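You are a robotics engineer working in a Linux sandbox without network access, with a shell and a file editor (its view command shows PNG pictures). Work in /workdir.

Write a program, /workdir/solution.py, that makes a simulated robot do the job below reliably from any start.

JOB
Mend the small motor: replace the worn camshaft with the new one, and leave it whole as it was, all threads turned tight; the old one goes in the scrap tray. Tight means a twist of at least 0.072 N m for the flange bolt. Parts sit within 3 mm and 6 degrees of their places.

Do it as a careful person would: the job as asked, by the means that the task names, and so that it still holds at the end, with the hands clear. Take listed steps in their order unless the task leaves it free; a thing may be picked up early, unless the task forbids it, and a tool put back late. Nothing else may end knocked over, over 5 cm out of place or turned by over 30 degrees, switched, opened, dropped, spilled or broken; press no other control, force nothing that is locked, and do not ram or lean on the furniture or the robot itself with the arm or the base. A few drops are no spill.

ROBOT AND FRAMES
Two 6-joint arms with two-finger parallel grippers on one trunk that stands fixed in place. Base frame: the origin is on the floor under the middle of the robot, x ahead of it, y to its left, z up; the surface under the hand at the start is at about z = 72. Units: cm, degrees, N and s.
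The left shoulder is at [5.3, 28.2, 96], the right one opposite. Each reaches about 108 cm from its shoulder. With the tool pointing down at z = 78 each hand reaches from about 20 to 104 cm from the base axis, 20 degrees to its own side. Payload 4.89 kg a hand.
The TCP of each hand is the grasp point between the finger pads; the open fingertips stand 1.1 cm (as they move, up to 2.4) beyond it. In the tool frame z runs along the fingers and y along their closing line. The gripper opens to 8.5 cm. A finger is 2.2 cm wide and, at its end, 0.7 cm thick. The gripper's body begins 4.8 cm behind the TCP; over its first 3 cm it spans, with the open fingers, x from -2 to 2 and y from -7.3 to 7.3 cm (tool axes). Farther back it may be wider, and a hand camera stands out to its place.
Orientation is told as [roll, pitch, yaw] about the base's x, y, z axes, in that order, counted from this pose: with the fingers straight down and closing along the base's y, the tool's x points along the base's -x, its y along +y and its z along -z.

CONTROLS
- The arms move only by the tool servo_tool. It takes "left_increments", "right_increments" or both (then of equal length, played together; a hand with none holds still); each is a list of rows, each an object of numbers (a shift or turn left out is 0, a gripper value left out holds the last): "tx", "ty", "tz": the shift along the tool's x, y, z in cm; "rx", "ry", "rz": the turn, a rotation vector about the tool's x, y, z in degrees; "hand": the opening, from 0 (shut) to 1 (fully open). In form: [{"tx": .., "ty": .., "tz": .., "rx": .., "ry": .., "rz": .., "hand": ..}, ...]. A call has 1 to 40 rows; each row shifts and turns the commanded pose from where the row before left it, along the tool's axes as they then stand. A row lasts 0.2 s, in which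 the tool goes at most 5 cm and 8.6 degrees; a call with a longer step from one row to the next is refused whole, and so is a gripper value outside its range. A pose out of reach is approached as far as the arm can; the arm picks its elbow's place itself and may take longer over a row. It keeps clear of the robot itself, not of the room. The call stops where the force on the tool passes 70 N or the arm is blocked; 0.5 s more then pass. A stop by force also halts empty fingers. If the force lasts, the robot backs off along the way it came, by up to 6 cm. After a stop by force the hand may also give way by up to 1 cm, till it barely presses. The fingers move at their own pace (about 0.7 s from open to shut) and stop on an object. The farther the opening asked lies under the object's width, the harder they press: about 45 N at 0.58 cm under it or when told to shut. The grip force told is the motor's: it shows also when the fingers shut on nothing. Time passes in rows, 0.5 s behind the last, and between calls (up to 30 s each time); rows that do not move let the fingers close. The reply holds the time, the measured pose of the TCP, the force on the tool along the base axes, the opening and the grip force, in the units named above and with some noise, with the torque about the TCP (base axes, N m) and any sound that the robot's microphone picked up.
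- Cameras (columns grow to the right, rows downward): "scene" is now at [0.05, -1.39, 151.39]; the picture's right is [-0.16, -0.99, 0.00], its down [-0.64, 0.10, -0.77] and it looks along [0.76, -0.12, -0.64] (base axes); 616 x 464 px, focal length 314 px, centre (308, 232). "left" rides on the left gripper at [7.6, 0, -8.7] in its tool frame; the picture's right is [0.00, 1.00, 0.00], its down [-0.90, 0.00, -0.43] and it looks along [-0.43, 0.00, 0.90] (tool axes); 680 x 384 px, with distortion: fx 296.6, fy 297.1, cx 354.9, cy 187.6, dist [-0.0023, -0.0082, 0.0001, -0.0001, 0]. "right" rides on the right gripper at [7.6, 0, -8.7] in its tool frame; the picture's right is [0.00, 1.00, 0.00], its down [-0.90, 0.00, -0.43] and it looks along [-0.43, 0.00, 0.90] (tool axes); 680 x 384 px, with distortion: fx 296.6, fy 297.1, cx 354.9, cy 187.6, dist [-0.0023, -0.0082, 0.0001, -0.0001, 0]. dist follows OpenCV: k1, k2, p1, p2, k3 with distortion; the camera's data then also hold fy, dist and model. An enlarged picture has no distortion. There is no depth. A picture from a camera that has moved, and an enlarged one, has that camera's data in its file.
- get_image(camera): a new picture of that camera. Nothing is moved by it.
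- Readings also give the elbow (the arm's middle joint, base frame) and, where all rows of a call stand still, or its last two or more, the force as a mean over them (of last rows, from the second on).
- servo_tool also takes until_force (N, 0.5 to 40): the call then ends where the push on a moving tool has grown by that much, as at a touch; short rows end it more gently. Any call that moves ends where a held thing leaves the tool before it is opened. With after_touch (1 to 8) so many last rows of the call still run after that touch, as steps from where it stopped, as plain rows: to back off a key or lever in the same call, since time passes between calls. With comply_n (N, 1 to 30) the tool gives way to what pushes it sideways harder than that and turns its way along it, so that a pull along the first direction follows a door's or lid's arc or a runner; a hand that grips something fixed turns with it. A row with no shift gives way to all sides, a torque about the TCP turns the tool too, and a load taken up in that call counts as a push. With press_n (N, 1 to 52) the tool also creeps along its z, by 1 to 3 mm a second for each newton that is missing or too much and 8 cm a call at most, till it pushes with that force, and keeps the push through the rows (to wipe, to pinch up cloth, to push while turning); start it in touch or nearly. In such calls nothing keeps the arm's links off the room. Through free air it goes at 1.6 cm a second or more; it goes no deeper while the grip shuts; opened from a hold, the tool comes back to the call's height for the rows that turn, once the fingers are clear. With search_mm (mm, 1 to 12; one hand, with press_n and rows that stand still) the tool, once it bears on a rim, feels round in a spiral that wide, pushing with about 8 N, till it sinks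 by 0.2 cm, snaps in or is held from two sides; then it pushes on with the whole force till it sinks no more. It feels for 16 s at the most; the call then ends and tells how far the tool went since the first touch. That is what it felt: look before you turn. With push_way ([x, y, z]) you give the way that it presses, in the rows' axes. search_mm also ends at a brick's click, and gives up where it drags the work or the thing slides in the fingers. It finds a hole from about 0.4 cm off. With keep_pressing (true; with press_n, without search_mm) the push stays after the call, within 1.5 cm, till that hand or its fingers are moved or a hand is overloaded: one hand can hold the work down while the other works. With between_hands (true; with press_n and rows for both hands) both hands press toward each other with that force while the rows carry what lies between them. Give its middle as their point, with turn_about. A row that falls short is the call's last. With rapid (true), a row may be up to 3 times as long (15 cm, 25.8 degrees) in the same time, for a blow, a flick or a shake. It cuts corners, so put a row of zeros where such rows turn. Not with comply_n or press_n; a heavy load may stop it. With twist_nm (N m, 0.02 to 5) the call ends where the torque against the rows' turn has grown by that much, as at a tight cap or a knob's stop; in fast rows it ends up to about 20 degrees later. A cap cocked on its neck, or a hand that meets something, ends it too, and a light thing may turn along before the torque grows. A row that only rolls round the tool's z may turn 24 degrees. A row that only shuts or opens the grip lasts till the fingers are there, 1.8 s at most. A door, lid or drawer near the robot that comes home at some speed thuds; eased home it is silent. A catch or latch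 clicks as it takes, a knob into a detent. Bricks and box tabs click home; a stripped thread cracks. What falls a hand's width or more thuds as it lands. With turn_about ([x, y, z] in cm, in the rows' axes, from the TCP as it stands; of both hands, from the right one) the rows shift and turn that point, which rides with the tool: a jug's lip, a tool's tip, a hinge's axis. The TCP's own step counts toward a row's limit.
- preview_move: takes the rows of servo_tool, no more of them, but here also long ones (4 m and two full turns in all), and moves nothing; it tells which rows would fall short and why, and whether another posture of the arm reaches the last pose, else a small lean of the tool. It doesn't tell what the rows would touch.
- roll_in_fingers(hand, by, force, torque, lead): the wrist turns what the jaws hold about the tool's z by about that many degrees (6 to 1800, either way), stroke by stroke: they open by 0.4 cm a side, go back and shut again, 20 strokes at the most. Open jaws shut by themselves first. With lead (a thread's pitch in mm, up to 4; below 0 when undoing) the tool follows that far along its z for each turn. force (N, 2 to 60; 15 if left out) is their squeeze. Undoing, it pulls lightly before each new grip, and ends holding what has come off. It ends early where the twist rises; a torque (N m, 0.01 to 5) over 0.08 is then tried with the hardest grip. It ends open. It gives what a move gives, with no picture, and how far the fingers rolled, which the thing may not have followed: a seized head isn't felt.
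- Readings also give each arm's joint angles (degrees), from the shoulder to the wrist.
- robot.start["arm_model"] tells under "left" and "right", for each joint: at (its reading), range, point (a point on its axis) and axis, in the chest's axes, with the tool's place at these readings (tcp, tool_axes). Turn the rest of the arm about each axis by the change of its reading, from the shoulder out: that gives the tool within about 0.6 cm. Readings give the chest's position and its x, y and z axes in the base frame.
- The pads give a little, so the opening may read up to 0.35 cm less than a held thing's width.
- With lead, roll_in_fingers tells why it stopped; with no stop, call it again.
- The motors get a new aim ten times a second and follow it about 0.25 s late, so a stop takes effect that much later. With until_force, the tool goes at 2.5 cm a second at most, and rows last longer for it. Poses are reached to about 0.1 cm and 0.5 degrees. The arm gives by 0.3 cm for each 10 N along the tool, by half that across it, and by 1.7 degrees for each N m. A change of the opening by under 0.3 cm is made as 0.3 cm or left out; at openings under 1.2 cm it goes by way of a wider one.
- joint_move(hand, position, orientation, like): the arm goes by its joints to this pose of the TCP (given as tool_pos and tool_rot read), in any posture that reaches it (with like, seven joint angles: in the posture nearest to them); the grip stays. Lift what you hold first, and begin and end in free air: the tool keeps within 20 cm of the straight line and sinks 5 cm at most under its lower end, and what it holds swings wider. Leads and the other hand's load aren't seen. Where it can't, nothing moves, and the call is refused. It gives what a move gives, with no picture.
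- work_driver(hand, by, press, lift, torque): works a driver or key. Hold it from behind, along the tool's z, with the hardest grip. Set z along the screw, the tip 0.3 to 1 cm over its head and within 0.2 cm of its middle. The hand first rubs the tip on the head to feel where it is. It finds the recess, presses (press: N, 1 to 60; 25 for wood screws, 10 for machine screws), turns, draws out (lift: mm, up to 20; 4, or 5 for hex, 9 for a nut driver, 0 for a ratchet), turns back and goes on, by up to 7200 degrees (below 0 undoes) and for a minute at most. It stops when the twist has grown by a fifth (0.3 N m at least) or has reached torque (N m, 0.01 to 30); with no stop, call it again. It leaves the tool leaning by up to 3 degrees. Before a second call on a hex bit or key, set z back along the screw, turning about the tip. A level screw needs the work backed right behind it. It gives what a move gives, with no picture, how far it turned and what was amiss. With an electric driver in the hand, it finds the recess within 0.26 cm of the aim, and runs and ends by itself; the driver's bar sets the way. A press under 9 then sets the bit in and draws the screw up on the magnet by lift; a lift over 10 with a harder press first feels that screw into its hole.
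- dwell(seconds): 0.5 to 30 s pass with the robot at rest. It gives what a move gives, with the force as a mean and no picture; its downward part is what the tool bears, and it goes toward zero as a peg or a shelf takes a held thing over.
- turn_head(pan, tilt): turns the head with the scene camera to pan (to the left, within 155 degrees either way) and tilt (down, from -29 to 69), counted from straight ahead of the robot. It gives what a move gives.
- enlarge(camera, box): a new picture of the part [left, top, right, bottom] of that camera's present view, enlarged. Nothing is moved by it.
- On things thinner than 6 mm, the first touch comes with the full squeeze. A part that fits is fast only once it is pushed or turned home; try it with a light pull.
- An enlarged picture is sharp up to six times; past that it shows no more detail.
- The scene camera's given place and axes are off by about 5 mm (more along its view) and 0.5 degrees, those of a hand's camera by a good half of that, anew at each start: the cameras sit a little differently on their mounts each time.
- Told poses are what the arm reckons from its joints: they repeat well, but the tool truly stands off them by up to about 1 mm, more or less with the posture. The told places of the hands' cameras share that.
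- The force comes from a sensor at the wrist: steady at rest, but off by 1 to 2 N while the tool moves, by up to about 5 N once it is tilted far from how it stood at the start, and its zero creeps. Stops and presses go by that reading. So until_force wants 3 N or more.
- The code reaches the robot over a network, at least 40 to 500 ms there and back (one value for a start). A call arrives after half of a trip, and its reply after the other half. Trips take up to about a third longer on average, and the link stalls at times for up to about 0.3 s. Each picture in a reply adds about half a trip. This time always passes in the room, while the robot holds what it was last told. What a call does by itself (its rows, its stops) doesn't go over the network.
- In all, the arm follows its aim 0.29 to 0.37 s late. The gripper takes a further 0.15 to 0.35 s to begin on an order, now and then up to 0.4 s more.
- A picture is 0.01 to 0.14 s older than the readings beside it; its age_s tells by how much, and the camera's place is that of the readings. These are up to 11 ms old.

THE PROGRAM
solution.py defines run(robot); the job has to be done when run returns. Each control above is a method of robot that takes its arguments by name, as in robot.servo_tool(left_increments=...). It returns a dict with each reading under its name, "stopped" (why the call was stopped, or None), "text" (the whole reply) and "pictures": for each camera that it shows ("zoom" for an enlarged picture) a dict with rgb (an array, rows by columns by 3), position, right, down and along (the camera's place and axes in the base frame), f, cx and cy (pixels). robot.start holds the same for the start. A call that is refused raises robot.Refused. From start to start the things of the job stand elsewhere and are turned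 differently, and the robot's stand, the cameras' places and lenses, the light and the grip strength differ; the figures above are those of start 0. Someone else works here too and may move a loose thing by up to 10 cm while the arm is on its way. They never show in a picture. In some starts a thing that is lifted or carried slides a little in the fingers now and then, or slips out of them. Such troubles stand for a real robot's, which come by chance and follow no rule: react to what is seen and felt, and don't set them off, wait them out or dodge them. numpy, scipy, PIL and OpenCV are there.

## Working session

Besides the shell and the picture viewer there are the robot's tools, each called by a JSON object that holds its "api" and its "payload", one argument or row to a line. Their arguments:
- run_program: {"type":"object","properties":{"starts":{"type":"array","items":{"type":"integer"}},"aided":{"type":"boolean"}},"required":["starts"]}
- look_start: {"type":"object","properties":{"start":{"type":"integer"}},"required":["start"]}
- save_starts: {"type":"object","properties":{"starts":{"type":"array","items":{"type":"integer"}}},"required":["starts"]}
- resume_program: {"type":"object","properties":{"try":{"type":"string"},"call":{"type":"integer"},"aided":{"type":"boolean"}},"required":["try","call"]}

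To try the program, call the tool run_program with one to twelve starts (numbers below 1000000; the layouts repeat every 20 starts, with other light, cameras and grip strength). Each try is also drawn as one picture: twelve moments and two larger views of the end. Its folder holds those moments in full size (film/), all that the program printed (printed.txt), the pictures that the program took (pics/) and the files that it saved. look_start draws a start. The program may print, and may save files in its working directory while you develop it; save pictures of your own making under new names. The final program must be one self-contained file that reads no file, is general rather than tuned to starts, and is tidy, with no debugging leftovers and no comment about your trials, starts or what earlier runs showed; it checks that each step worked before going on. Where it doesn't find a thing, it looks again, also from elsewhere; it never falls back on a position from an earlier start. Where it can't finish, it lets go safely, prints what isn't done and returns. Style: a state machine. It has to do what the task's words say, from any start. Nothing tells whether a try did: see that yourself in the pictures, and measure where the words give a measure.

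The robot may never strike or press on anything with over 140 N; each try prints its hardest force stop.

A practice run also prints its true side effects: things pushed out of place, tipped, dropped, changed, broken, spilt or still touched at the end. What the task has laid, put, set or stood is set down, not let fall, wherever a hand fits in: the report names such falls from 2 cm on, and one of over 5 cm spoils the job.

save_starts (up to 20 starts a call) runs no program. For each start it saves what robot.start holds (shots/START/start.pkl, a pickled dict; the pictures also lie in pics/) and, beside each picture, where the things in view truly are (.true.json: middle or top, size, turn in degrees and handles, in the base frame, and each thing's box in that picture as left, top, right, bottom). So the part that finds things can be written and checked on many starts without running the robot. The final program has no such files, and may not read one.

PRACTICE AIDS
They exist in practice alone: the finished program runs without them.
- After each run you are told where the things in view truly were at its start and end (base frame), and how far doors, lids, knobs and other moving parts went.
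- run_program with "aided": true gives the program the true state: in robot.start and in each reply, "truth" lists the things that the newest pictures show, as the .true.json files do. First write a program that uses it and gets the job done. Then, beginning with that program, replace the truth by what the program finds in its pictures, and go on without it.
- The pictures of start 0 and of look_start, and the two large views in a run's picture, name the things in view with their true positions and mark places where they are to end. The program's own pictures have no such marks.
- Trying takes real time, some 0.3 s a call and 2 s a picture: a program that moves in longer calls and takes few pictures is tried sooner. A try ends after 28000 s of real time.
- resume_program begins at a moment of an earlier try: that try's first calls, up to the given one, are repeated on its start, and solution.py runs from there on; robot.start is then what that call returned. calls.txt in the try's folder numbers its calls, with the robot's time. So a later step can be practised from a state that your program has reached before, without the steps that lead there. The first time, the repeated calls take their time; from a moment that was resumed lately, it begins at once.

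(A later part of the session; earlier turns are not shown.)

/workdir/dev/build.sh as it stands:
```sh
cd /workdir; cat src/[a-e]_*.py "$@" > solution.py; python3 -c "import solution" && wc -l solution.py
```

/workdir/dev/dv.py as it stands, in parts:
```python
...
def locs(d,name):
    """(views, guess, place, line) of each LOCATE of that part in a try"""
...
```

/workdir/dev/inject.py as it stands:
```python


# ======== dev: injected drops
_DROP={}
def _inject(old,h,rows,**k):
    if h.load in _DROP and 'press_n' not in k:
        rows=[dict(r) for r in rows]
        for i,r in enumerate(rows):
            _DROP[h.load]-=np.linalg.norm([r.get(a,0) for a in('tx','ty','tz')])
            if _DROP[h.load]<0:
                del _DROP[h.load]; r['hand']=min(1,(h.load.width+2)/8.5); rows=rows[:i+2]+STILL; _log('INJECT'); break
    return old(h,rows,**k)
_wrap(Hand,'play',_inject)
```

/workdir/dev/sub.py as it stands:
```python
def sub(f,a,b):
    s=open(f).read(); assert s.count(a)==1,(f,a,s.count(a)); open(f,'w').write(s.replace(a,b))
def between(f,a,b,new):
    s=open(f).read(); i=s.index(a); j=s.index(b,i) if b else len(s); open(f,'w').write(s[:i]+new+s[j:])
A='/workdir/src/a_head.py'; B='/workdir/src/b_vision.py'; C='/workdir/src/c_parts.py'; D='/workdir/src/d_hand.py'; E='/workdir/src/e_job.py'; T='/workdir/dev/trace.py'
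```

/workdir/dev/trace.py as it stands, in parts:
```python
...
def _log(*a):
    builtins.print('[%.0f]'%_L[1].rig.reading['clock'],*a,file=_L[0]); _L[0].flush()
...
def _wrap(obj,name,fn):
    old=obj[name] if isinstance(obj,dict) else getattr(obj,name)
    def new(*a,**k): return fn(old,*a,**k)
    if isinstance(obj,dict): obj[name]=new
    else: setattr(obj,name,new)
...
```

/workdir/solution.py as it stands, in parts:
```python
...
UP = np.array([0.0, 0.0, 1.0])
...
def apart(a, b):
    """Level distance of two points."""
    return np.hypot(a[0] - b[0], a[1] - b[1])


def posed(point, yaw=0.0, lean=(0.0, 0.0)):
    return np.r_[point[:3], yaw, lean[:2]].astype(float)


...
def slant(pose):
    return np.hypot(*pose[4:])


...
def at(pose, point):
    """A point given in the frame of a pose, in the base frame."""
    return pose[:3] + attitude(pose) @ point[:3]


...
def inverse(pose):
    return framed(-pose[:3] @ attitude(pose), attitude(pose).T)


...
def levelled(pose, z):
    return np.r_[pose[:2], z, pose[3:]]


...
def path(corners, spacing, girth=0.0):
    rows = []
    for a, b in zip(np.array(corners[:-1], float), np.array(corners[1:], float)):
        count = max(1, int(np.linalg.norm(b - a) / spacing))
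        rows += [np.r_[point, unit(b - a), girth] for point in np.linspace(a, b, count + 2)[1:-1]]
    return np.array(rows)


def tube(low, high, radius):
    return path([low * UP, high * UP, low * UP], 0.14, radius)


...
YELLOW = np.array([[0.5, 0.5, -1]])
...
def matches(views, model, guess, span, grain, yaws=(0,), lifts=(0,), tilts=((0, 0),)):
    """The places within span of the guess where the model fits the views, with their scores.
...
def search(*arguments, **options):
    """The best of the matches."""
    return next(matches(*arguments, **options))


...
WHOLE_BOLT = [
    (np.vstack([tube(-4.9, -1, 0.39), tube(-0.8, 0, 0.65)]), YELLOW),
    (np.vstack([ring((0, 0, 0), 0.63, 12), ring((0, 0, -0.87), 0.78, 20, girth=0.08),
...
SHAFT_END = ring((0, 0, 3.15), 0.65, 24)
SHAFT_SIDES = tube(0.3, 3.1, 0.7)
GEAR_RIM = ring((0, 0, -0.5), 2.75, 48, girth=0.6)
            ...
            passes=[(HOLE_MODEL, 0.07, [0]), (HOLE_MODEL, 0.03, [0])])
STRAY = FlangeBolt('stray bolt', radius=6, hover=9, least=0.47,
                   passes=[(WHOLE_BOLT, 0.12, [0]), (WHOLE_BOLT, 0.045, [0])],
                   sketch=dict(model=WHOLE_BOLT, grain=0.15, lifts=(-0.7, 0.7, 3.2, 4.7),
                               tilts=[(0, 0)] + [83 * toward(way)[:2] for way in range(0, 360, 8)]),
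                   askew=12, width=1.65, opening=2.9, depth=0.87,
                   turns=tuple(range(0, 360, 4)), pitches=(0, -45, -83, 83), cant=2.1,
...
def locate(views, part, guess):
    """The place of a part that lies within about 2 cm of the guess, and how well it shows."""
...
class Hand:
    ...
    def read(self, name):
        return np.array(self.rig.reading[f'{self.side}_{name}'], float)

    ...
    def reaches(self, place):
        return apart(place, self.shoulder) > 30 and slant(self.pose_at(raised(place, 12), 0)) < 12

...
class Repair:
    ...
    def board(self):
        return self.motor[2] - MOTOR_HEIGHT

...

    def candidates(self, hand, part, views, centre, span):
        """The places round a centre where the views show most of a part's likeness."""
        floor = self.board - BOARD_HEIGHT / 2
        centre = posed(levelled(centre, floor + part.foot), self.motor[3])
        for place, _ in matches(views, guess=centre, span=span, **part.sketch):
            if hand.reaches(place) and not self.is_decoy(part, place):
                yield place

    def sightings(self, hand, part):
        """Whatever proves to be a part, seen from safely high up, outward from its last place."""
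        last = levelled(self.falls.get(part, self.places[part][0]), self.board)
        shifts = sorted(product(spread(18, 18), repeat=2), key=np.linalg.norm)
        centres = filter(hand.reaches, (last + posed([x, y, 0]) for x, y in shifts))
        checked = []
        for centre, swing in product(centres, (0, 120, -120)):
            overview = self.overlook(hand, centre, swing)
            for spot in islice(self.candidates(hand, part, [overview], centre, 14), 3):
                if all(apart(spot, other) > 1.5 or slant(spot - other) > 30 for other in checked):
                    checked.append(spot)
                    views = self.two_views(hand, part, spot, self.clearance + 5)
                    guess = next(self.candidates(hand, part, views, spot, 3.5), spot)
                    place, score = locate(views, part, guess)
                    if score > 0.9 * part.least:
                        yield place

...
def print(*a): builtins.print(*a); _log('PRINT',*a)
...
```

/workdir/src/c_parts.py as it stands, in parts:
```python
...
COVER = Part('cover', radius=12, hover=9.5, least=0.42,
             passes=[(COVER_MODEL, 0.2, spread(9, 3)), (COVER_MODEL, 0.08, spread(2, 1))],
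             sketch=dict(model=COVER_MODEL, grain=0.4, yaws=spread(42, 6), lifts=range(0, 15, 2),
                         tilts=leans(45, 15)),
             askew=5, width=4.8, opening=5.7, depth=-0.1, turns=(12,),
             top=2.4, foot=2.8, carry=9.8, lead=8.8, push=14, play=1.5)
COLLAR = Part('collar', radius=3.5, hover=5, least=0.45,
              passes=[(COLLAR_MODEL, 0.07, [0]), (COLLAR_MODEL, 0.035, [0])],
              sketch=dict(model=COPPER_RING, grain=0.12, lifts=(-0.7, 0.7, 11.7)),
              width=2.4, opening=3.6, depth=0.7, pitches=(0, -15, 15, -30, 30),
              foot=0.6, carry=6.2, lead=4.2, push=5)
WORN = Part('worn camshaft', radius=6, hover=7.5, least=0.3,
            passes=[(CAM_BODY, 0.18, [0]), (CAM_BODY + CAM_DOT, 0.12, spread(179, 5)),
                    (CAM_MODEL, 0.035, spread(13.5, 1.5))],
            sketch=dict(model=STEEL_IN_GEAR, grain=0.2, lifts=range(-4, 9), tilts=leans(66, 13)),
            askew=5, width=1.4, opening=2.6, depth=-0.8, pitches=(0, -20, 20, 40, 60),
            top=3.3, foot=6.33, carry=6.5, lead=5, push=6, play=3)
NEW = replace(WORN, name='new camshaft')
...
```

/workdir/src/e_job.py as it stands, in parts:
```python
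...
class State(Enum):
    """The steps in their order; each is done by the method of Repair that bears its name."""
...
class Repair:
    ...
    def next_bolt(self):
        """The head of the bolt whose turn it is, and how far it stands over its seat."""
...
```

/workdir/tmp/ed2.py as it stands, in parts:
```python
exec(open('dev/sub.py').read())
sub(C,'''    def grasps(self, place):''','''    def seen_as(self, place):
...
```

View /workdir/tmp/m1.png

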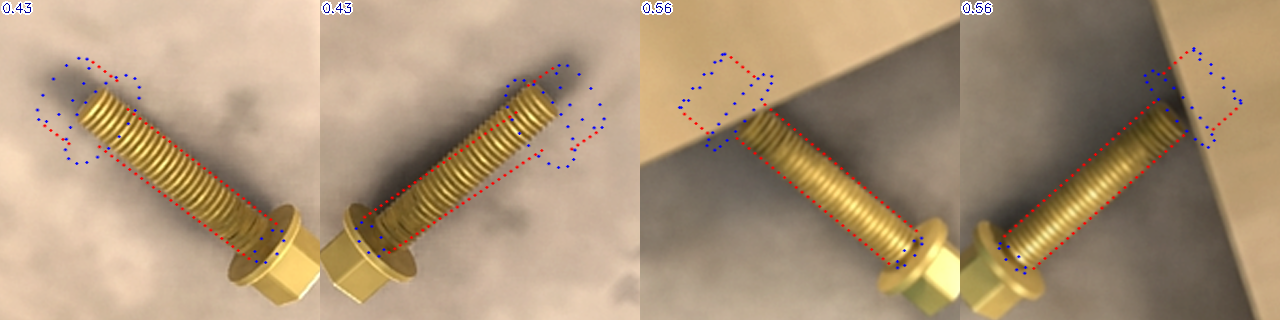

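```bash
cd /workdir; cat > tmp/ed3.py <<'X'
exec(open('dev/sub.py').read())
sub(C,"tube(-4.9, -1, 0.39), tube(-0.8, 0, 0.65)]), YELLOW),","tube(-4.9, -1, 0.39, 0.22), tube(-0.8, 0, 0.65, 0.08)]), YELLOW),")
sub(C,"tube(0.3, 3.1, 0.7)","tube(0.3, 3.1, 0.7, 0.14)")
sub(B,"""def tube(low, high, radius):
    return path([low * UP, high * UP, low * UP], 0.14, radius)""","""def tube(low, high, radius, spacing):
    return path([low * UP, high * UP, low * UP], spacing, radius)""")
sub(C,"radius=6, hover=9, least=0.47,","radius=7, hover=9, least=0.47,")
sub(E,"views, spot, 3.5), spot)","views, spot, part.radius), spot)")
sub(E,'''    def candidates(self''','''    def in_range(self, hand, place):
        """Whether a hand may search there; tall things stand behind and beside the board."""
        x, y, _ = at(inverse(self.motor), place)
        return x < 22 and -45 < y < 39 and hand.reaches(place)

    def candidates(self''')
sub(E,"if hand.reaches(place) and not self.is_decoy","if self.in_range(hand, place) and not self.is_decoy")
sub(E,"""        centres = filter(hand.reaches, (last + posed([x, y, 0]) for x, y in shifts))
""","""        centres = [last + posed([x, y, 0]) for x, y in shifts]
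        centres = [centre for centre in centres if self.in_range(hand, centre)]
""")
X
python3 tmp/ed3.py; sh dev/build.sh; awk 'length>100' solution.py; cat > tmp/t8.py <<'E'
exec(open('/workdir/dev/dv.py').read())
from multiprocessing import Pool
cv2.setNumThreads(1)
def job(d):
    out=[]; nf=0
    for vs,g,p0,l in locs(d,'stray bolt'):
        if slant(g)<45: continue
        m=re.search(r'err\[([^\]]*)\] tilt (\d+)',l)
        e=np.array(m[1].split(),float) if m else np.ones(4)*99; tilt=int(m[2]) if m else -1
        near=np.hypot(*e[:2])<3 and abs(e[2])<5 and tilt>0
        if not near:
            nf+=1
            if nf>15: continue
        p,sc=locate(vs,STRAY,g); ob=float(re.search(r'score ([\d.-]+)',l)[1])
        g2=next(matches(vs,guess=posed(levelled(g,73.7)),span=7,**STRAY.sketch))[0] if near else g
        out.append((d[2:3]+d[-2:],l[:7],near,ob,round(float(sc),2),((p-p0)[:3]+e[:3]).round(2),round(float(apart(g2,p)),1),round(vs[0].eye[2]-p[2])))
    return out
R_=sum(Pool(2).map(job,[f'{r}_start{s}' for r in('021','022') for s in (60,61,62,63,64,74,75,79)]),[])
for r in R_:
    if r[2] and r[7]>18 and (r[4]<.6 or r[6]>1 or abs(r[5]).max()>.2): print(*r)
print('true',np.percentile([r[4] for r in R_ if r[2] and r[7]>18 and r[6]<1],[0,10,50,100]),'false',sorted(r[4] for r in R_ if not r[2])[-8:])
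E
time python3 tmp/t8.py
```

```text
1338 solution.py
164 [867] L True 0.79 0.77 [ 0.01 -0.   -0.25] 0.1 36
174 [672] L True 0.73 0.71 [ 0.02  0.16 -0.23] 0.1 35
174 [703] L True 0.74 0.72 [ 0.03  0.15 -0.23] 0.1 35
262 [900] L True 0.48 0.33 [ 0.28  0.46 -0.03] 5.4 36
262 [920] L True 0.45 0.33 [0.24 0.63 0.13] 5.7 20
262 [1154]  True 0.45 0.29 [0.02 0.59 0.35] 5.6 35
262 [1174]  True 0.43 0.31 [ 0.26  0.51 -0.25] 5.6 20
262 [1272]  True 0.49 0.31 [0.52 0.73 0.12] 5.8 36
262 [1291]  True 0.44 0.35 [0.35 0.69 0.11] 5.8 20
263 [335] L True 0.65 0.59 [ 0.   -0.03 -0.05] 0.0 20
263 [657] L True 0.65 0.56 [-0.07  0.   -0.16] 0.2 35
263 [676] L True 0.66 0.57 [-0.03 -0.03 -0.05] 0.2 20
264 [256] L True 0.54 0.4 [ 0.25 -0.64  0.07] 5.6 36
264 [273] L True 0.56 0.41 [ 0.37 -1.    0.04] 6.0 21
264 [284] L True 0.55 0.42 [ 0.38 -0.91 -0.32] 6.0 20
264 [337] L True 0.55 0.42 [ 0.35 -0.92 -0.26] 6.0 20
264 [392] L True 0.55 0.42 [ 0.38 -0.93 -0.3 ] 5.9 20
264 [446] L True 0.56 0.42 [ 0.39 -0.99 -0.15] 5.9 20
274 [596] L True 0.68 0.68 [-0.07  0.12 -0.24] 0.2 36
true [0.56  0.627 0.69  0.77 ] false [0.25, 0.25, 0.26, 0.26, 0.28, 0.28, 0.3, 0.31]
real	3m24.459s
user	6m10.997s
sys	0m3.390s
```

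```bash
cd /workdir; mkdir -p dev/v023; cp src/*.py dev/v023; cat > dev/hook_all.py <<'E'
def _hook(job):
    rnd=np.random.default_rng(int(abs(job.rig.reading['pictures']['scene']['rgb'].astype(float).sum()))%10**9); U=rnd.uniform
    plan={'fit_cover':(COVER,U(6,42))}
    if U()<.7: plan['scrap_worn']=(WORN,U(8,34))
    if U()<.8: plan['fit_new']=(NEW,U(6,32))
    if U()<.35: plan['remove_collar']=(COLLAR,U(8,28))
    elif U()<.6: plan['fit_collar']=(COLLAR,U(10,40))
    def arm(n):
        def f(old,s):
            _DROP.clear()
            if n in plan: p,d=plan.pop(n); _DROP[p]=d; _log('ARM',n,round(d,1))
            return old(s)
        return f
    for n in list(plan): _wrap(Repair,n,arm(n))
    def check(old,s):
        s.next_bolt(); s.bolts.pop(0)
        return State.TIGHTEN_BOLT if s.bolts else State.WITHDRAW
    _wrap(Repair,'tighten_bolt',check)
ATTEMPTS=5
E
sh dev/build.sh dev/trace.py dev/inject.py dev/hook_all.py
```

```text
1440 solution.py
```

{"api": "run_program", "payload": {
  "starts": [40,41,42,43,44,45,46,47,52,53,55,59],
  "aided": true
}}

```text
start 40: the program ran to its end; ended at 3471 s after 1406 calls; force stops 0; side effects: none; picture: runs/023_start40/film.png
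truly, at the start (base frame, cm): new camshaft middle [75.5, -17.5, 78.7], turned 10.0 degrees; side cover middle [80.4, 5.0, 87.4], turned -90.0 degrees; flange bolt middle [72.8, 12.6, 86.1], turned -90.0 degrees; flange bolt middle [76.5, -4.1, 86.1], turned -90.0 degrees; flange bolt middle [88.0, 1.8, 86.1], turned -90.0 degrees; flange bolt middle [86.1, 14.1, 86.1], turned -90.0 degrees; scrap tray top [91.5, -23.2, 73.9], turned -90.0 degrees; wire brush middle [84.0, -40.0, 74.0], turned -6.0 degrees; small motor middle [81.5, 2.4, 82.7], turned -90.0 degrees; scrap tray middle [91.5, -23.2, 75.1], turned -90.0 degrees; scrubbing brush middle [93.7, -53.0, 76.2], turned 5.0 degrees
truly, at the end (base frame, cm): side cover middle [80.4, 4.9, 87.4], turned -90.0 degrees; flange bolt middle [72.8, 12.6, 86.9], turned 50.0 degrees; flange bolt middle [76.5, -4.1, 86.9], turned -76.0 degrees; flange bolt middle [88.0, 1.7, 86.9], turned 165.0 degrees; flange bolt middle [86.1, 14.0, 86.9], turned -74.0 degrees; worn camshaft middle [91.4, -23.3, 76.5], turned -91.0 degrees; scrap tray top [91.5, -23.2, 73.9], turned -90.0 degrees
Trying to fit the new camshaft: the new camshaft slipped out of the fingers.
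Trying to fit the new camshaft: the new camshaft cannot be taken squarely.
Trying to fit the new camshaft: the new camshaft is not home in its seat.
Trying to put the thrust collar back: the collar slipped out of the fingers.
Trying to put the cover back: the cover slipped out of the fingers.
The motor is mended.

start 41: the program did not end by itself; ended at 2145 s after 795 calls; force stops 0; side effects: cc cam worn was dropped, not set down; picture: runs/023_start41/film.png
truly, at the start (base frame, cm): new camshaft middle [65.5, -12.5, 78.7], turned 10.0 degrees; side cover middle [70.4, 10.0, 87.4], turned -90.0 degrees; flange bolt middle [62.8, 17.6, 86.1], turned -90.0 degrees; flange bolt middle [66.5, 0.9, 86.1], turned -90.0 degrees; flange bolt middle [78.0, 6.8, 86.1], turned -90.0 degrees; flange bolt middle [76.1, 19.1, 86.1], turned -90.0 degrees; scrap tray top [81.5, -18.2, 73.9], turned -90.0 degrees; small motor middle [71.5, 7.4, 82.7], turned -90.0 degrees
truly, at the end (base frame, cm): new camshaft middle [65.5, -12.5, 78.7], turned 10.0 degrees; thrust collar middle [49.5, 4.3, 72.3], turned -5.0 degrees; side cover middle [72.3, 33.8, 76.1], turned -90.0 degrees; flange bolt middle [64.6, 41.4, 75.9], turned -92.0 degrees; flange bolt middle [68.4, 24.7, 75.9], turned -164.0 degrees; worn camshaft middle [63.7, -1.0, 76.1], turned -145.0 degrees; scrap tray top [81.5, -18.2, 73.9], turned -90.0 degrees; wire brush middle [74.0, -35.0, 74.0], turned -6.0 degrees; scrap tray middle [81.5, -18.2, 75.1], turned -90.0 degrees; scrubbing brush middle [83.7, -48.0, 76.2], turned 5.0 degrees; small motor middle [71.5, 7.4, 82.7], turned -90.0 degrees; engine board middle [76.5, 8.0, 74.4], turned -90.0 degrees; flat screwdriver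 middle [112.7, -20.9, 73.4], turned 11.0 degrees; rubber mallet middle [58.0, -66.0, 74.9], turned -2.0 degrees
Trying to take off the thrust collar: the collar slipped out of the fingers.
Trying to lay the worn camshaft in the scrap tray: the worn camshaft slipped out of the fingers.
Trying to lay the worn camshaft in the scrap tray: the worn camshaft is no longer where it was.
Trying to lay the worn camshaft in the scrap tray: the worn camshaft is no longer where it was.
Trying to lay the worn camshaft in the scrap tray: the worn camshaft is no longer where it was.

start 42: the program ran to its end; ended at 1470 s after 662 calls; force stops 0; side effects: none; picture: runs/023_start42/film.png
truly, at the start (base frame, cm): new camshaft middle [70.5, -17.5, 78.7], turned 10.0 degrees; side cover middle [75.4, 5.0, 87.4], turned -90.0 degrees; flange bolt middle [67.8, 12.6, 86.1], turned -90.0 degrees; flange bolt middle [71.5, -4.1, 86.1], turned -90.0 degrees; flange bolt middle [83.0, 1.8, 86.1], turned -90.0 degrees; flange bolt middle [81.1, 14.1, 86.1], turned -90.0 degrees; scrap tray top [86.5, -23.2, 73.9], turned -90.0 degrees; wire brush middle [79.0, -40.0, 74.0], turned -6.0 degrees; scrap tray middle [86.5, -23.2, 75.1], turned -90.0 degrees; small motor middle [76.5, 2.4, 82.7], turned -90.0 degrees; scrubbing brush middle [88.7, -53.0, 76.2], turned 5.0 degrees
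truly, at the end (base frame, cm): side cover middle [75.4, 5.0, 87.4], turned -90.0 degrees; flange bolt middle [67.8, 12.7, 86.9], turned -105.0 degrees; flange bolt middle [71.6, -4.1, 86.9], turned 17.0 degrees; flange bolt middle [83.0, 1.8, 86.9], turned -69.0 degrees; flange bolt middle [81.1, 14.1, 86.9], turned 112.0 degrees; worn camshaft middle [86.3, -23.4, 76.5], turned -92.0 degrees; scrap tray top [86.5, -23.2, 73.9], turned -90.0 degrees; wire brush middle [79.0, -40.0, 74.0], turned -6.0 degrees
Trying to take off the thrust collar: the collar slipped out of the fingers.
Trying to lay the worn camshaft in the scrap tray: the worn camshaft slipped out of the fingers.
Trying to fit the new camshaft: the new camshaft slipped out of the fingers.
Trying to fit the new camshaft: the new camshaft does not come up.
Trying to put the cover back: the cover slipped out of the fingers.
The motor is mended.

start 43: the program ran to its end; ended at 1291 s after 697 calls; force stops 0; side effects: none; picture: runs/023_start43/film.png
truly, at the start (base frame, cm): new camshaft middle [70.5, -17.5, 78.7], turned 10.0 degrees; side cover middle [75.4, 5.0, 87.4], turned -90.0 degrees; flange bolt middle [67.8, 12.6, 86.1], turned -90.0 degrees; flange bolt middle [71.5, -4.1, 86.1], turned -90.0 degrees; flange bolt middle [83.0, 1.8, 86.1], turned -90.0 degrees; flange bolt middle [81.1, 14.1, 86.1], turned -90.0 degrees; scrap tray top [86.5, -23.2, 73.9], turned -90.0 degrees; scrap tray middle [86.5, -23.2, 75.1], turned -90.0 degrees; wire brush middle [79.0, -40.0, 74.0], turned -6.0 degrees; small motor middle [76.5, 2.4, 82.7], turned -90.0 degrees; engine board middle [81.5, 3.0, 74.4], turned -90.0 degrees
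truly, at the end (base frame, cm): new camshaft middle [70.5, -17.5, 78.7], turned 10.0 degrees; thrust collar middle [98.3, 12.8, 72.3], turned -128.0 degrees; side cover middle [77.1, 28.4, 76.1], turned -90.0 degrees; flange bolt middle [69.5, 36.1, 75.9], turned -21.0 degrees; flange bolt middle [73.3, 19.3, 75.9], turned -179.0 degrees; worn camshaft middle [74.1, 1.2, 82.9], turned 76.0 degrees; scrap tray top [86.5, -23.2, 73.9], turned -90.0 degrees; wire brush middle [79.0, -40.0, 74.0], turned -6.0 degrees
Trying to take off the thrust collar: the collar slipped out of the fingers.
Trying to take off the thrust collar: the collar is not to be found.
Not done: take off the thrust collar; lay the worn camshaft in the scrap tray; fit the new camshaft; put the thrust collar back; put the cover back; tighten the bolts.

start 44: the program ran to its end; ended at 3994 s after 1012 calls; force stops 0; side effects: none; picture: runs/023_start44/film.png
truly, at the start (base frame, cm): new camshaft middle [70.5, -17.5, 78.7], turned 10.0 degrees; side cover middle [75.4, 5.0, 87.4], turned -90.0 degrees; flange bolt middle [67.8, 12.6, 86.1], turned -90.0 degrees; flange bolt middle [71.5, -4.1, 86.1], turned -90.0 degrees; flange bolt middle [83.0, 1.8, 86.1], turned -90.0 degrees; flange bolt middle [81.1, 14.1, 86.1], turned -90.0 degrees; scrap tray top [86.5, -23.2, 73.9], turned -90.0 degrees; small motor middle [76.5, 2.4, 82.7], turned -90.0 degrees
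truly, at the end (base frame, cm): new camshaft middle [74.1, 1.2, 82.9], turned 76.0 degrees; thrust collar middle [74.1, 1.2, 85.0], turned 41.0 degrees; side cover middle [75.7, 37.2, 75.3], turned 91.0 degrees; flange bolt middle [71.7, 46.1, 74.5], turned 166.0 degrees; flange bolt middle [84.7, 40.1, 73.5], turned 23.0 degrees; worn camshaft middle [86.3, -23.0, 76.5], turned -142.0 degrees; scrap tray top [86.5, -23.2, 73.9], turned -90.0 degrees; wire brush middle [79.0, -40.0, 74.0], turned -6.0 degrees
Trying to lay the worn camshaft in the scrap tray: the worn camshaft slipped out of the fingers.
Trying to put the thrust collar back: the collar slipped out of the fingers.
Trying to put the cover back: the cover slipped out of the fingers.
Trying to put the cover back: the cover is not to be found.
Not done: put the cover back; tighten the bolts.

start 45: the program ran to its end; ended at 1018 s after 405 calls; force stops 0; side effects: cc cam worn was dropped, not set down; picture: runs/023_start45/film.png
truly, at the start (base frame, cm): new camshaft middle [70.5, -17.5, 78.7], turned 10.0 degrees; side cover middle [75.4, 5.0, 87.4], turned -90.0 degrees; flange bolt middle [67.8, 12.6, 86.1], turned -90.0 degrees; flange bolt middle [71.5, -4.1, 86.1], turned -90.0 degrees; flange bolt middle [83.0, 1.8, 86.1], turned -90.0 degrees; flange bolt middle [81.1, 14.1, 86.1], turned -90.0 degrees; scrap tray top [86.5, -23.2, 73.9], turned -90.0 degrees; small motor middle [76.5, 2.4, 82.7], turned -90.0 degrees; wire brush middle [79.0, -40.0, 74.0], turned -6.0 degrees; scrap tray middle [86.5, -23.2, 75.1], turned -90.0 degrees; engine board middle [81.5, 3.0, 74.4], turned -90.0 degrees; scrubbing brush middle [88.7, -53.0, 76.2], turned 5.0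 degrees
truly, at the end (base frame, cm): new camshaft middle [70.4, -17.5, 78.7], turned 13.0 degrees; thrust collar middle [53.9, -2.5, 72.3], turned -137.0 degrees; side cover middle [76.7, 27.0, 76.1], turned -90.0 degrees; flange bolt middle [69.0, 34.7, 75.9], turned -160.0 degrees; flange bolt middle [72.8, 18.0, 75.9], turned 151.0 degrees; worn camshaft middle [74.7, -11.3, 76.1], turned 15.0 degrees; scrap tray top [86.5, -23.2, 73.9], turned -90.0 degrees; wire brush middle [79.0, -40.0, 74.0], turned -6.0 degrees
Trying to lay the worn camshaft in the scrap tray: the worn camshaft slipped out of the fingers.
Trying to lay the worn camshaft in the scrap tray: something is in the way of the right hand.
Trying to lay the worn camshaft in the scrap tray: something is in the way of the right hand.
Trying to lay the worn camshaft in the scrap tray: the worn camshaft is no longer where it was.
Trying to lay the worn camshaft in the scrap tray: something is in the way of the right hand.
Not done: lay the worn camshaft in the scrap tray; fit the new camshaft; put the thrust collar back; put the cover back; tighten the bolts.

start 46: the program ran to its end; ended at 1361 s after 639 calls; force stops 0; side effects: none; picture: runs/023_start46/film.png
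truly, at the start (base frame, cm): new camshaft middle [70.5, -17.5, 78.7], turned 10.0 degrees; side cover middle [75.4, 5.0, 87.4], turned -90.0 degrees; flange bolt middle [67.8, 12.6, 86.1], turned -90.0 degrees; flange bolt middle [71.5, -4.1, 86.1], turned -90.0 degrees; flange bolt middle [81.1, 14.1, 86.1], turned -90.0 degrees; scrap tray top [86.5, -23.2, 73.9], turned -90.0 degrees; small motor middle [76.5, 2.4, 82.7], turned -90.0 degrees
truly, at the end (base frame, cm): side cover middle [75.4, 4.9, 87.4], turned -90.0 degrees; flange bolt middle [67.8, 12.6, 86.9], turned 78.0 degrees; flange bolt middle [71.5, -4.1, 86.9], turned 53.0 degrees; flange bolt middle [83.0, 1.8, 86.9], turned -111.0 degrees; flange bolt middle [81.1, 14.0, 86.9], turned 49.0 degrees; worn camshaft middle [86.3, -22.8, 76.5], turned 176.0 degrees; scrap tray top [86.5, -23.5, 73.9], turned -89.0 degrees; wire brush middle [79.0, -40.0, 74.0], turned -6.0 degrees
Trying to lay the worn camshaft in the scrap tray: the worn camshaft slipped out of the fingers.
Trying to fit the new camshaft: the new camshaft slipped out of the fingers.
Trying to put the thrust collar back: the collar slipped out of the fingers.
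Trying to put the cover back: the cover slipped out of the fingers.
The motor is mended.

start 47: the program ran to its end; ended at 1285 s after 583 calls; force stops 0; side effects: none; picture: runs/023_start47/film.png
truly, at the start (base frame, cm): new camshaft middle [70.5, -17.5, 78.7], turned 10.0 degrees; side cover middle [75.4, 5.0, 87.4], turned -90.0 degrees; flange bolt middle [67.8, 12.7, 86.1], turned -90.0 degrees; flange bolt middle [71.5, -4.1, 86.1], turned -90.0 degrees; flange bolt middle [83.0, 1.8, 86.1], turned -90.0 degrees; flange bolt middle [81.1, 14.1, 86.1], turned -90.0 degrees; scrap tray top [86.5, -23.2, 73.9], turned -90.0 degrees; wire brush middle [79.0, -40.0, 74.0], turned -6.0 degrees; small motor middle [76.5, 2.4, 82.7], turned -90.0 degrees
truly, at the end (base frame, cm): side cover middle [75.3, 5.0, 87.4], turned -90.0 degrees; flange bolt middle [67.8, 12.6, 86.9], turned 48.0 degrees; flange bolt middle [71.5, -4.1, 86.9], turned 138.0 degrees; flange bolt middle [83.0, 1.8, 86.9], turned -47.0 degrees; flange bolt middle [81.1, 14.1, 86.9], turned -61.0 degrees; worn camshaft middle [86.2, -22.1, 76.5], turned 142.0 degrees; scrap tray top [86.5, -23.2, 73.9], turned -90.0 degrees; wire brush middle [79.0, -40.0, 74.0], turned -6.0 degrees
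Trying to take off the thrust collar: the collar slipped out of the fingers.
Trying to lay the worn camshaft in the scrap tray: the worn camshaft slipped out of the fingers.
Trying to fit the new camshaft: the new camshaft slipped out of the fingers.
Trying to put the cover back: the cover slipped out of the fingers.
The motor is mended.

start 52: the program ran to its end; ended at 1377 s after 723 calls; force stops 0; side effects: none; picture: runs/023_start52/film.png
truly, at the start (base frame, cm): new camshaft middle [70.5, -17.5, 78.7], turned 10.0 degrees; side cover middle [75.4, 5.0, 87.4], turned -90.0 degrees; flange bolt middle [67.8, 12.7, 86.1], turned -90.0 degrees; flange bolt middle [71.5, -4.1, 86.1], turned -90.0 degrees; flange bolt middle [81.1, 14.1, 86.1], turned -90.0 degrees; scrap tray top [86.5, -23.2, 73.9], turned -90.0 degrees; small motor middle [76.5, 2.4, 82.7], turned -90.0 degrees; engine board middle [81.5, 3.0, 74.4], turned -90.0 degrees
truly, at the end (base frame, cm): new camshaft middle [70.5, -17.5, 78.7], turned 10.0 degrees; side cover middle [76.5, 27.1, 76.1], turned -91.0 degrees; flange bolt middle [69.1, 34.8, 75.9], turned -14.0 degrees; flange bolt middle [72.6, 18.0, 75.9], turned 23.0 degrees; worn camshaft middle [74.2, 1.2, 82.9], turned 77.0 degrees; scrap tray top [86.5, -23.2, 73.9], turned -90.0 degrees; wire brush middle [79.0, -40.0, 74.0], turned -6.0 degrees
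Trying to take off the thrust collar: the collar slipped out of the fingers.
Trying to take off the thrust collar: the collar is not to be found.
Not done: take off the thrust collar; lay the worn camshaft in the scrap tray; fit the new camshaft; put the thrust collar back; put the cover back; tighten the bolts.

start 53: the program ran to its end; ended at 2462 s after 1140 calls; force stops 2, the hardest at 86 N; side effects: none; picture: runs/023_start53/film.png
truly, at the start (base frame, cm): new camshaft middle [65.5, -12.5, 78.7], turned 10.0 degrees; side cover middle [70.4, 10.0, 87.4], turned -90.0 degrees; flange bolt middle [62.8, 17.6, 86.1], turned -90.0 degrees; flange bolt middle [66.5, 0.9, 86.1], turned -90.0 degrees; flange bolt middle [78.0, 6.8, 86.1], turned -90.0 degrees; flange bolt middle [76.1, 19.1, 86.1], turned -90.0 degrees; scrap tray top [81.5, -18.2, 73.9], turned -90.0 degrees; small motor middle [71.5, 7.4, 82.7], turned -90.0 degrees; wire brush middle [74.0, -35.0, 74.0], turned -6.0 degrees; engine board middle [76.5, 8.0, 74.4], turned -90.0 degrees; scrap tray middle [81.5, -18.2, 75.1], turned -90.0 degrees; scrubbing brush middle [83.7, -48.0, 76.2], turned 5.0 degrees
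truly, at the end (base frame, cm): new camshaft middle [65.5, -12.5, 78.7], turned 10.0 degrees; side cover middle [72.5, 32.2, 76.1], turned -90.0 degrees; flange bolt middle [65.0, 39.9, 75.9], turned 139.0 degrees; flange bolt middle [68.7, 23.1, 75.9], turned -110.0 degrees; worn camshaft middle [69.1, 6.2, 82.9], turned 76.0 degrees; scrap tray top [81.5, -18.2, 73.9], turned -90.0 degrees; wire brush middle [74.0, -35.0, 74.0], turned -6.0 degrees; scrubbing brush middle [83.7, -48.0, 76.2], turned 5.0 degrees; small motor middle [71.5, 7.4, 82.7], turned -90.0 degrees; rubber mallet middle [58.0, -66.0, 74.9], turned -2.0 degrees
Trying to take off the thrust collar: the collar slipped out of the fingers.
Trying to take off the thrust collar: the right hand was stopped: stopped in row 13 (left hand): the force on the tool passed its limit at 86 N (the readings are from after the stop) (hand on the other arm); the commanded pose is now the measured one.
Trying to take off the thrust collar: the right hand was stopped: stopped in row 5 (left hand): the force on the tool passed its limit at 86 N (the readings are from after the stop) (hand on the other arm); the commanded pose is now the measured one.
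Trying to take off the thrust collar: the right hand was stopped: stopped in row 25 (right hand): the arm was blocked (hand on the other arm); the commanded pose is now the measured one.
Trying to take off the thrust collar: the right hand was stopped: stopped in row 2 (right hand): the arm was blocked (hand on the other arm); the commanded pose is now the measured one.
Not done: take off the thrust collar; lay the worn camshaft in the scrap tray; fit the new camshaft; put the thrust collar back; put the cover back; tighten the bolts.

start 55: the program ran to its end; ended at 3604 s after 751 calls; force stops 0; side effects: none; picture: runs/023_start55/film.png
truly, at the start (base frame, cm): new camshaft middle [70.5, -22.5, 78.7], turned 10.0 degrees; side cover middle [75.4, 0.0, 87.4], turned -90.0 degrees; flange bolt middle [67.8, 7.7, 86.1], turned -90.0 degrees; flange bolt middle [71.5, -9.1, 86.1], turned -90.0 degrees; flange bolt middle [83.0, -3.2, 86.1], turned -90.0 degrees; flange bolt middle [81.1, 9.1, 86.1], turned -90.0 degrees; scrap tray top [86.5, -28.2, 73.9], turned -90.0 degrees; small motor middle [76.5, -2.6, 82.7], turned -90.0 degrees; wire brush middle [79.0, -45.0, 74.0], turned -6.0 degrees; scrap tray middle [86.5, -28.2, 75.1], turned -90.0 degrees
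truly, at the end (base frame, cm): new camshaft middle [70.5, -22.5, 78.7], turned 10.0 degrees; thrust collar middle [74.1, -3.8, 85.0], turned -90.0 degrees; side cover middle [72.5, 33.2, 75.2], turned 113.0 degrees; flange bolt middle [65.5, 40.0, 74.5], turned 174.0 degrees; flange bolt middle [78.3, 39.0, 74.5], turned 35.0 degrees; flange bolt middle [81.3, 27.1, 76.0], turned -75.0 degrees; worn camshaft middle [74.1, -3.8, 82.9], turned 77.0 degrees; scrap tray top [86.5, -28.2, 73.9], turned -90.0 degrees; wire brush middle [79.0, -45.0, 74.0], turned -6.0 degrees
Trying to take off the cover: the cover slipped out of the fingers.
Trying to take off the cover: the cover slipped out of the fingers.
Trying to take off the cover: the cover is not to be found.
Not done: take off the cover; take off the thrust collar; lay the worn camshaft in the scrap tray; fit the new camshaft; put the thrust collar back; put the cover back; tighten the bolts.

start 59: the program ran to its end; ended at 1681 s after 609 calls; force stops 0; side effects: cc cam worn was dropped, not set down; picture: runs/023_start59/film.png
truly, at the start (base frame, cm): new camshaft middle [65.5, -22.5, 78.7], turned 10.0 degrees; side cover middle [70.4, 0.0, 87.4], turned -90.0 degrees; flange bolt middle [62.8, 7.6, 86.1], turned -90.0 degrees; flange bolt middle [66.5, -9.1, 86.1], turned -90.0 degrees; flange bolt middle [76.1, 9.1, 86.1], turned -90.0 degrees; scrap tray top [81.5, -28.2, 73.9], turned -90.0 degrees; small motor middle [71.5, -2.6, 82.7], turned -90.0 degrees; scrap tray middle [81.5, -28.2, 75.1], turned -90.0 degrees; wire brush middle [74.0, -45.0, 74.0], turned -6.0 degrees
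truly, at the end (base frame, cm): new camshaft middle [65.5, -22.5, 78.7], turned 11.0 degrees; thrust collar middle [48.4, -6.7, 72.3], turned -138.0 degrees; side cover middle [71.7, 22.3, 76.1], turned -91.0 degrees; flange bolt middle [64.2, 30.1, 75.9], turned 143.0 degrees; flange bolt middle [67.7, 13.3, 75.9], turned 150.0 degrees; flange bolt middle [79.2, 18.9, 75.9], turned -140.0 degrees; worn camshaft middle [70.9, -24.5, 77.0], turned -114.0 degrees; scrap tray top [81.6, -28.2, 73.9], turned -90.0 degrees; wire brush middle [74.0, -45.0, 74.0], turned -6.0 degrees; scrap tray middle [81.6, -28.2, 75.1], turned -90.0 degrees
Trying to lay the worn camshaft in the scrap tray: the worn camshaft slipped out of the fingers.
Trying to lay the worn camshaft in the scrap tray: the fingers have missed the worn camshaft.
Trying to lay the worn camshaft in the scrap tray: something is in the way of the right hand.
Trying to lay the worn camshaft in the scrap tray: something is in the way of the right hand.
Trying to lay the worn camshaft in the scrap tray: the worn camshaft is no longer where it was.
Not done: lay the worn camshaft in the scrap tray; fit the new camshaft; put the thrust collar back; put the cover back; tighten the bolts.
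```

```bash
cd /workdir; sh dev/build.sh; grep -c leant runs/023*/log.txt | tr '\n' ' '
```

```text
1338 solution.py
runs/023_start40/log.txt:0 runs/023_start41/log.txt:0 runs/023_start42/log.txt:0 runs/023_start43/log.txt:0 runs/023_start44/log.txt:0 runs/023_start45/log.txt:0 runs/023_start46/log.txt:0 runs/023_start47/log.txt:0 runs/023_start52/log.txt:0 runs/023_start53/log.txt:0 runs/023_start55/log.txt:0 runs/023_start59/log.txt:0 
```

```bash
cd /workdir && ls && ls src dev runs 2>/dev/null | head -120 && wc -l src/*.py solution.py
```

```text
dev
pics
runs
shots
solution.py
src
start0
tmp
dev:
build.sh
cam.py
dv.py
e1.py
e2.py
e3.py
e4.py
e5.py
e6.py
e7.py
h1.py
hook_all.py
hook_bolt.py
inject.py
lib0.py
lib1.py
mont.py
rec.py
rec.sh
sift.py
stat.py
sub.py
trace.py
v012
v016
v023

runs:
002_start0
003_start0
004_start0
005_start0
005_start1
005_start2
005_start3
006_start0
006_start1
006_start2
007_start0
007_start1
007_start11
007_start2
007_start3
008_start0
008_start1
008_start10
008_start14
008_start15
008_start19
008_start4
008_start5
008_start6
008_start7
008_start8
008_start9
009_start0
009_start1
009_start2
009_start3
009_start4
009_start5
009_start6
009_start7
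009_start8
010_start0
010_start1
010_start15
010_start19
010_start2
010_start3
011_start3
012_start10
012_start11
012_start14
012_start19
012_start2
012_start3
012_start4
012_start5
012_start6
012_start7
012_start8
012_start9
013_start20
013_start21
013_start22
013_start23
013_start24
013_start25
013_start26
013_start27
013_start28
013_start29
013_start35
013_start39
014_start9
015_start40
015_start41
015_start42
015_start43
015_start44
015_start45
015_start46
015_start47
015_start52
015_start53
015_start55
015_start59
016_start100
016_start101
016_start102
016_start103
016_start104
016_start105
016_start110
016_start111
016_start115
016_start116
016_start118
   105 src/a_head.py
   206 src/b_vision.py
   232 src/c_parts.py
   259 src/d_hand.py
   536 src/e_job.py
  1338 solution.py
  2676 total
```

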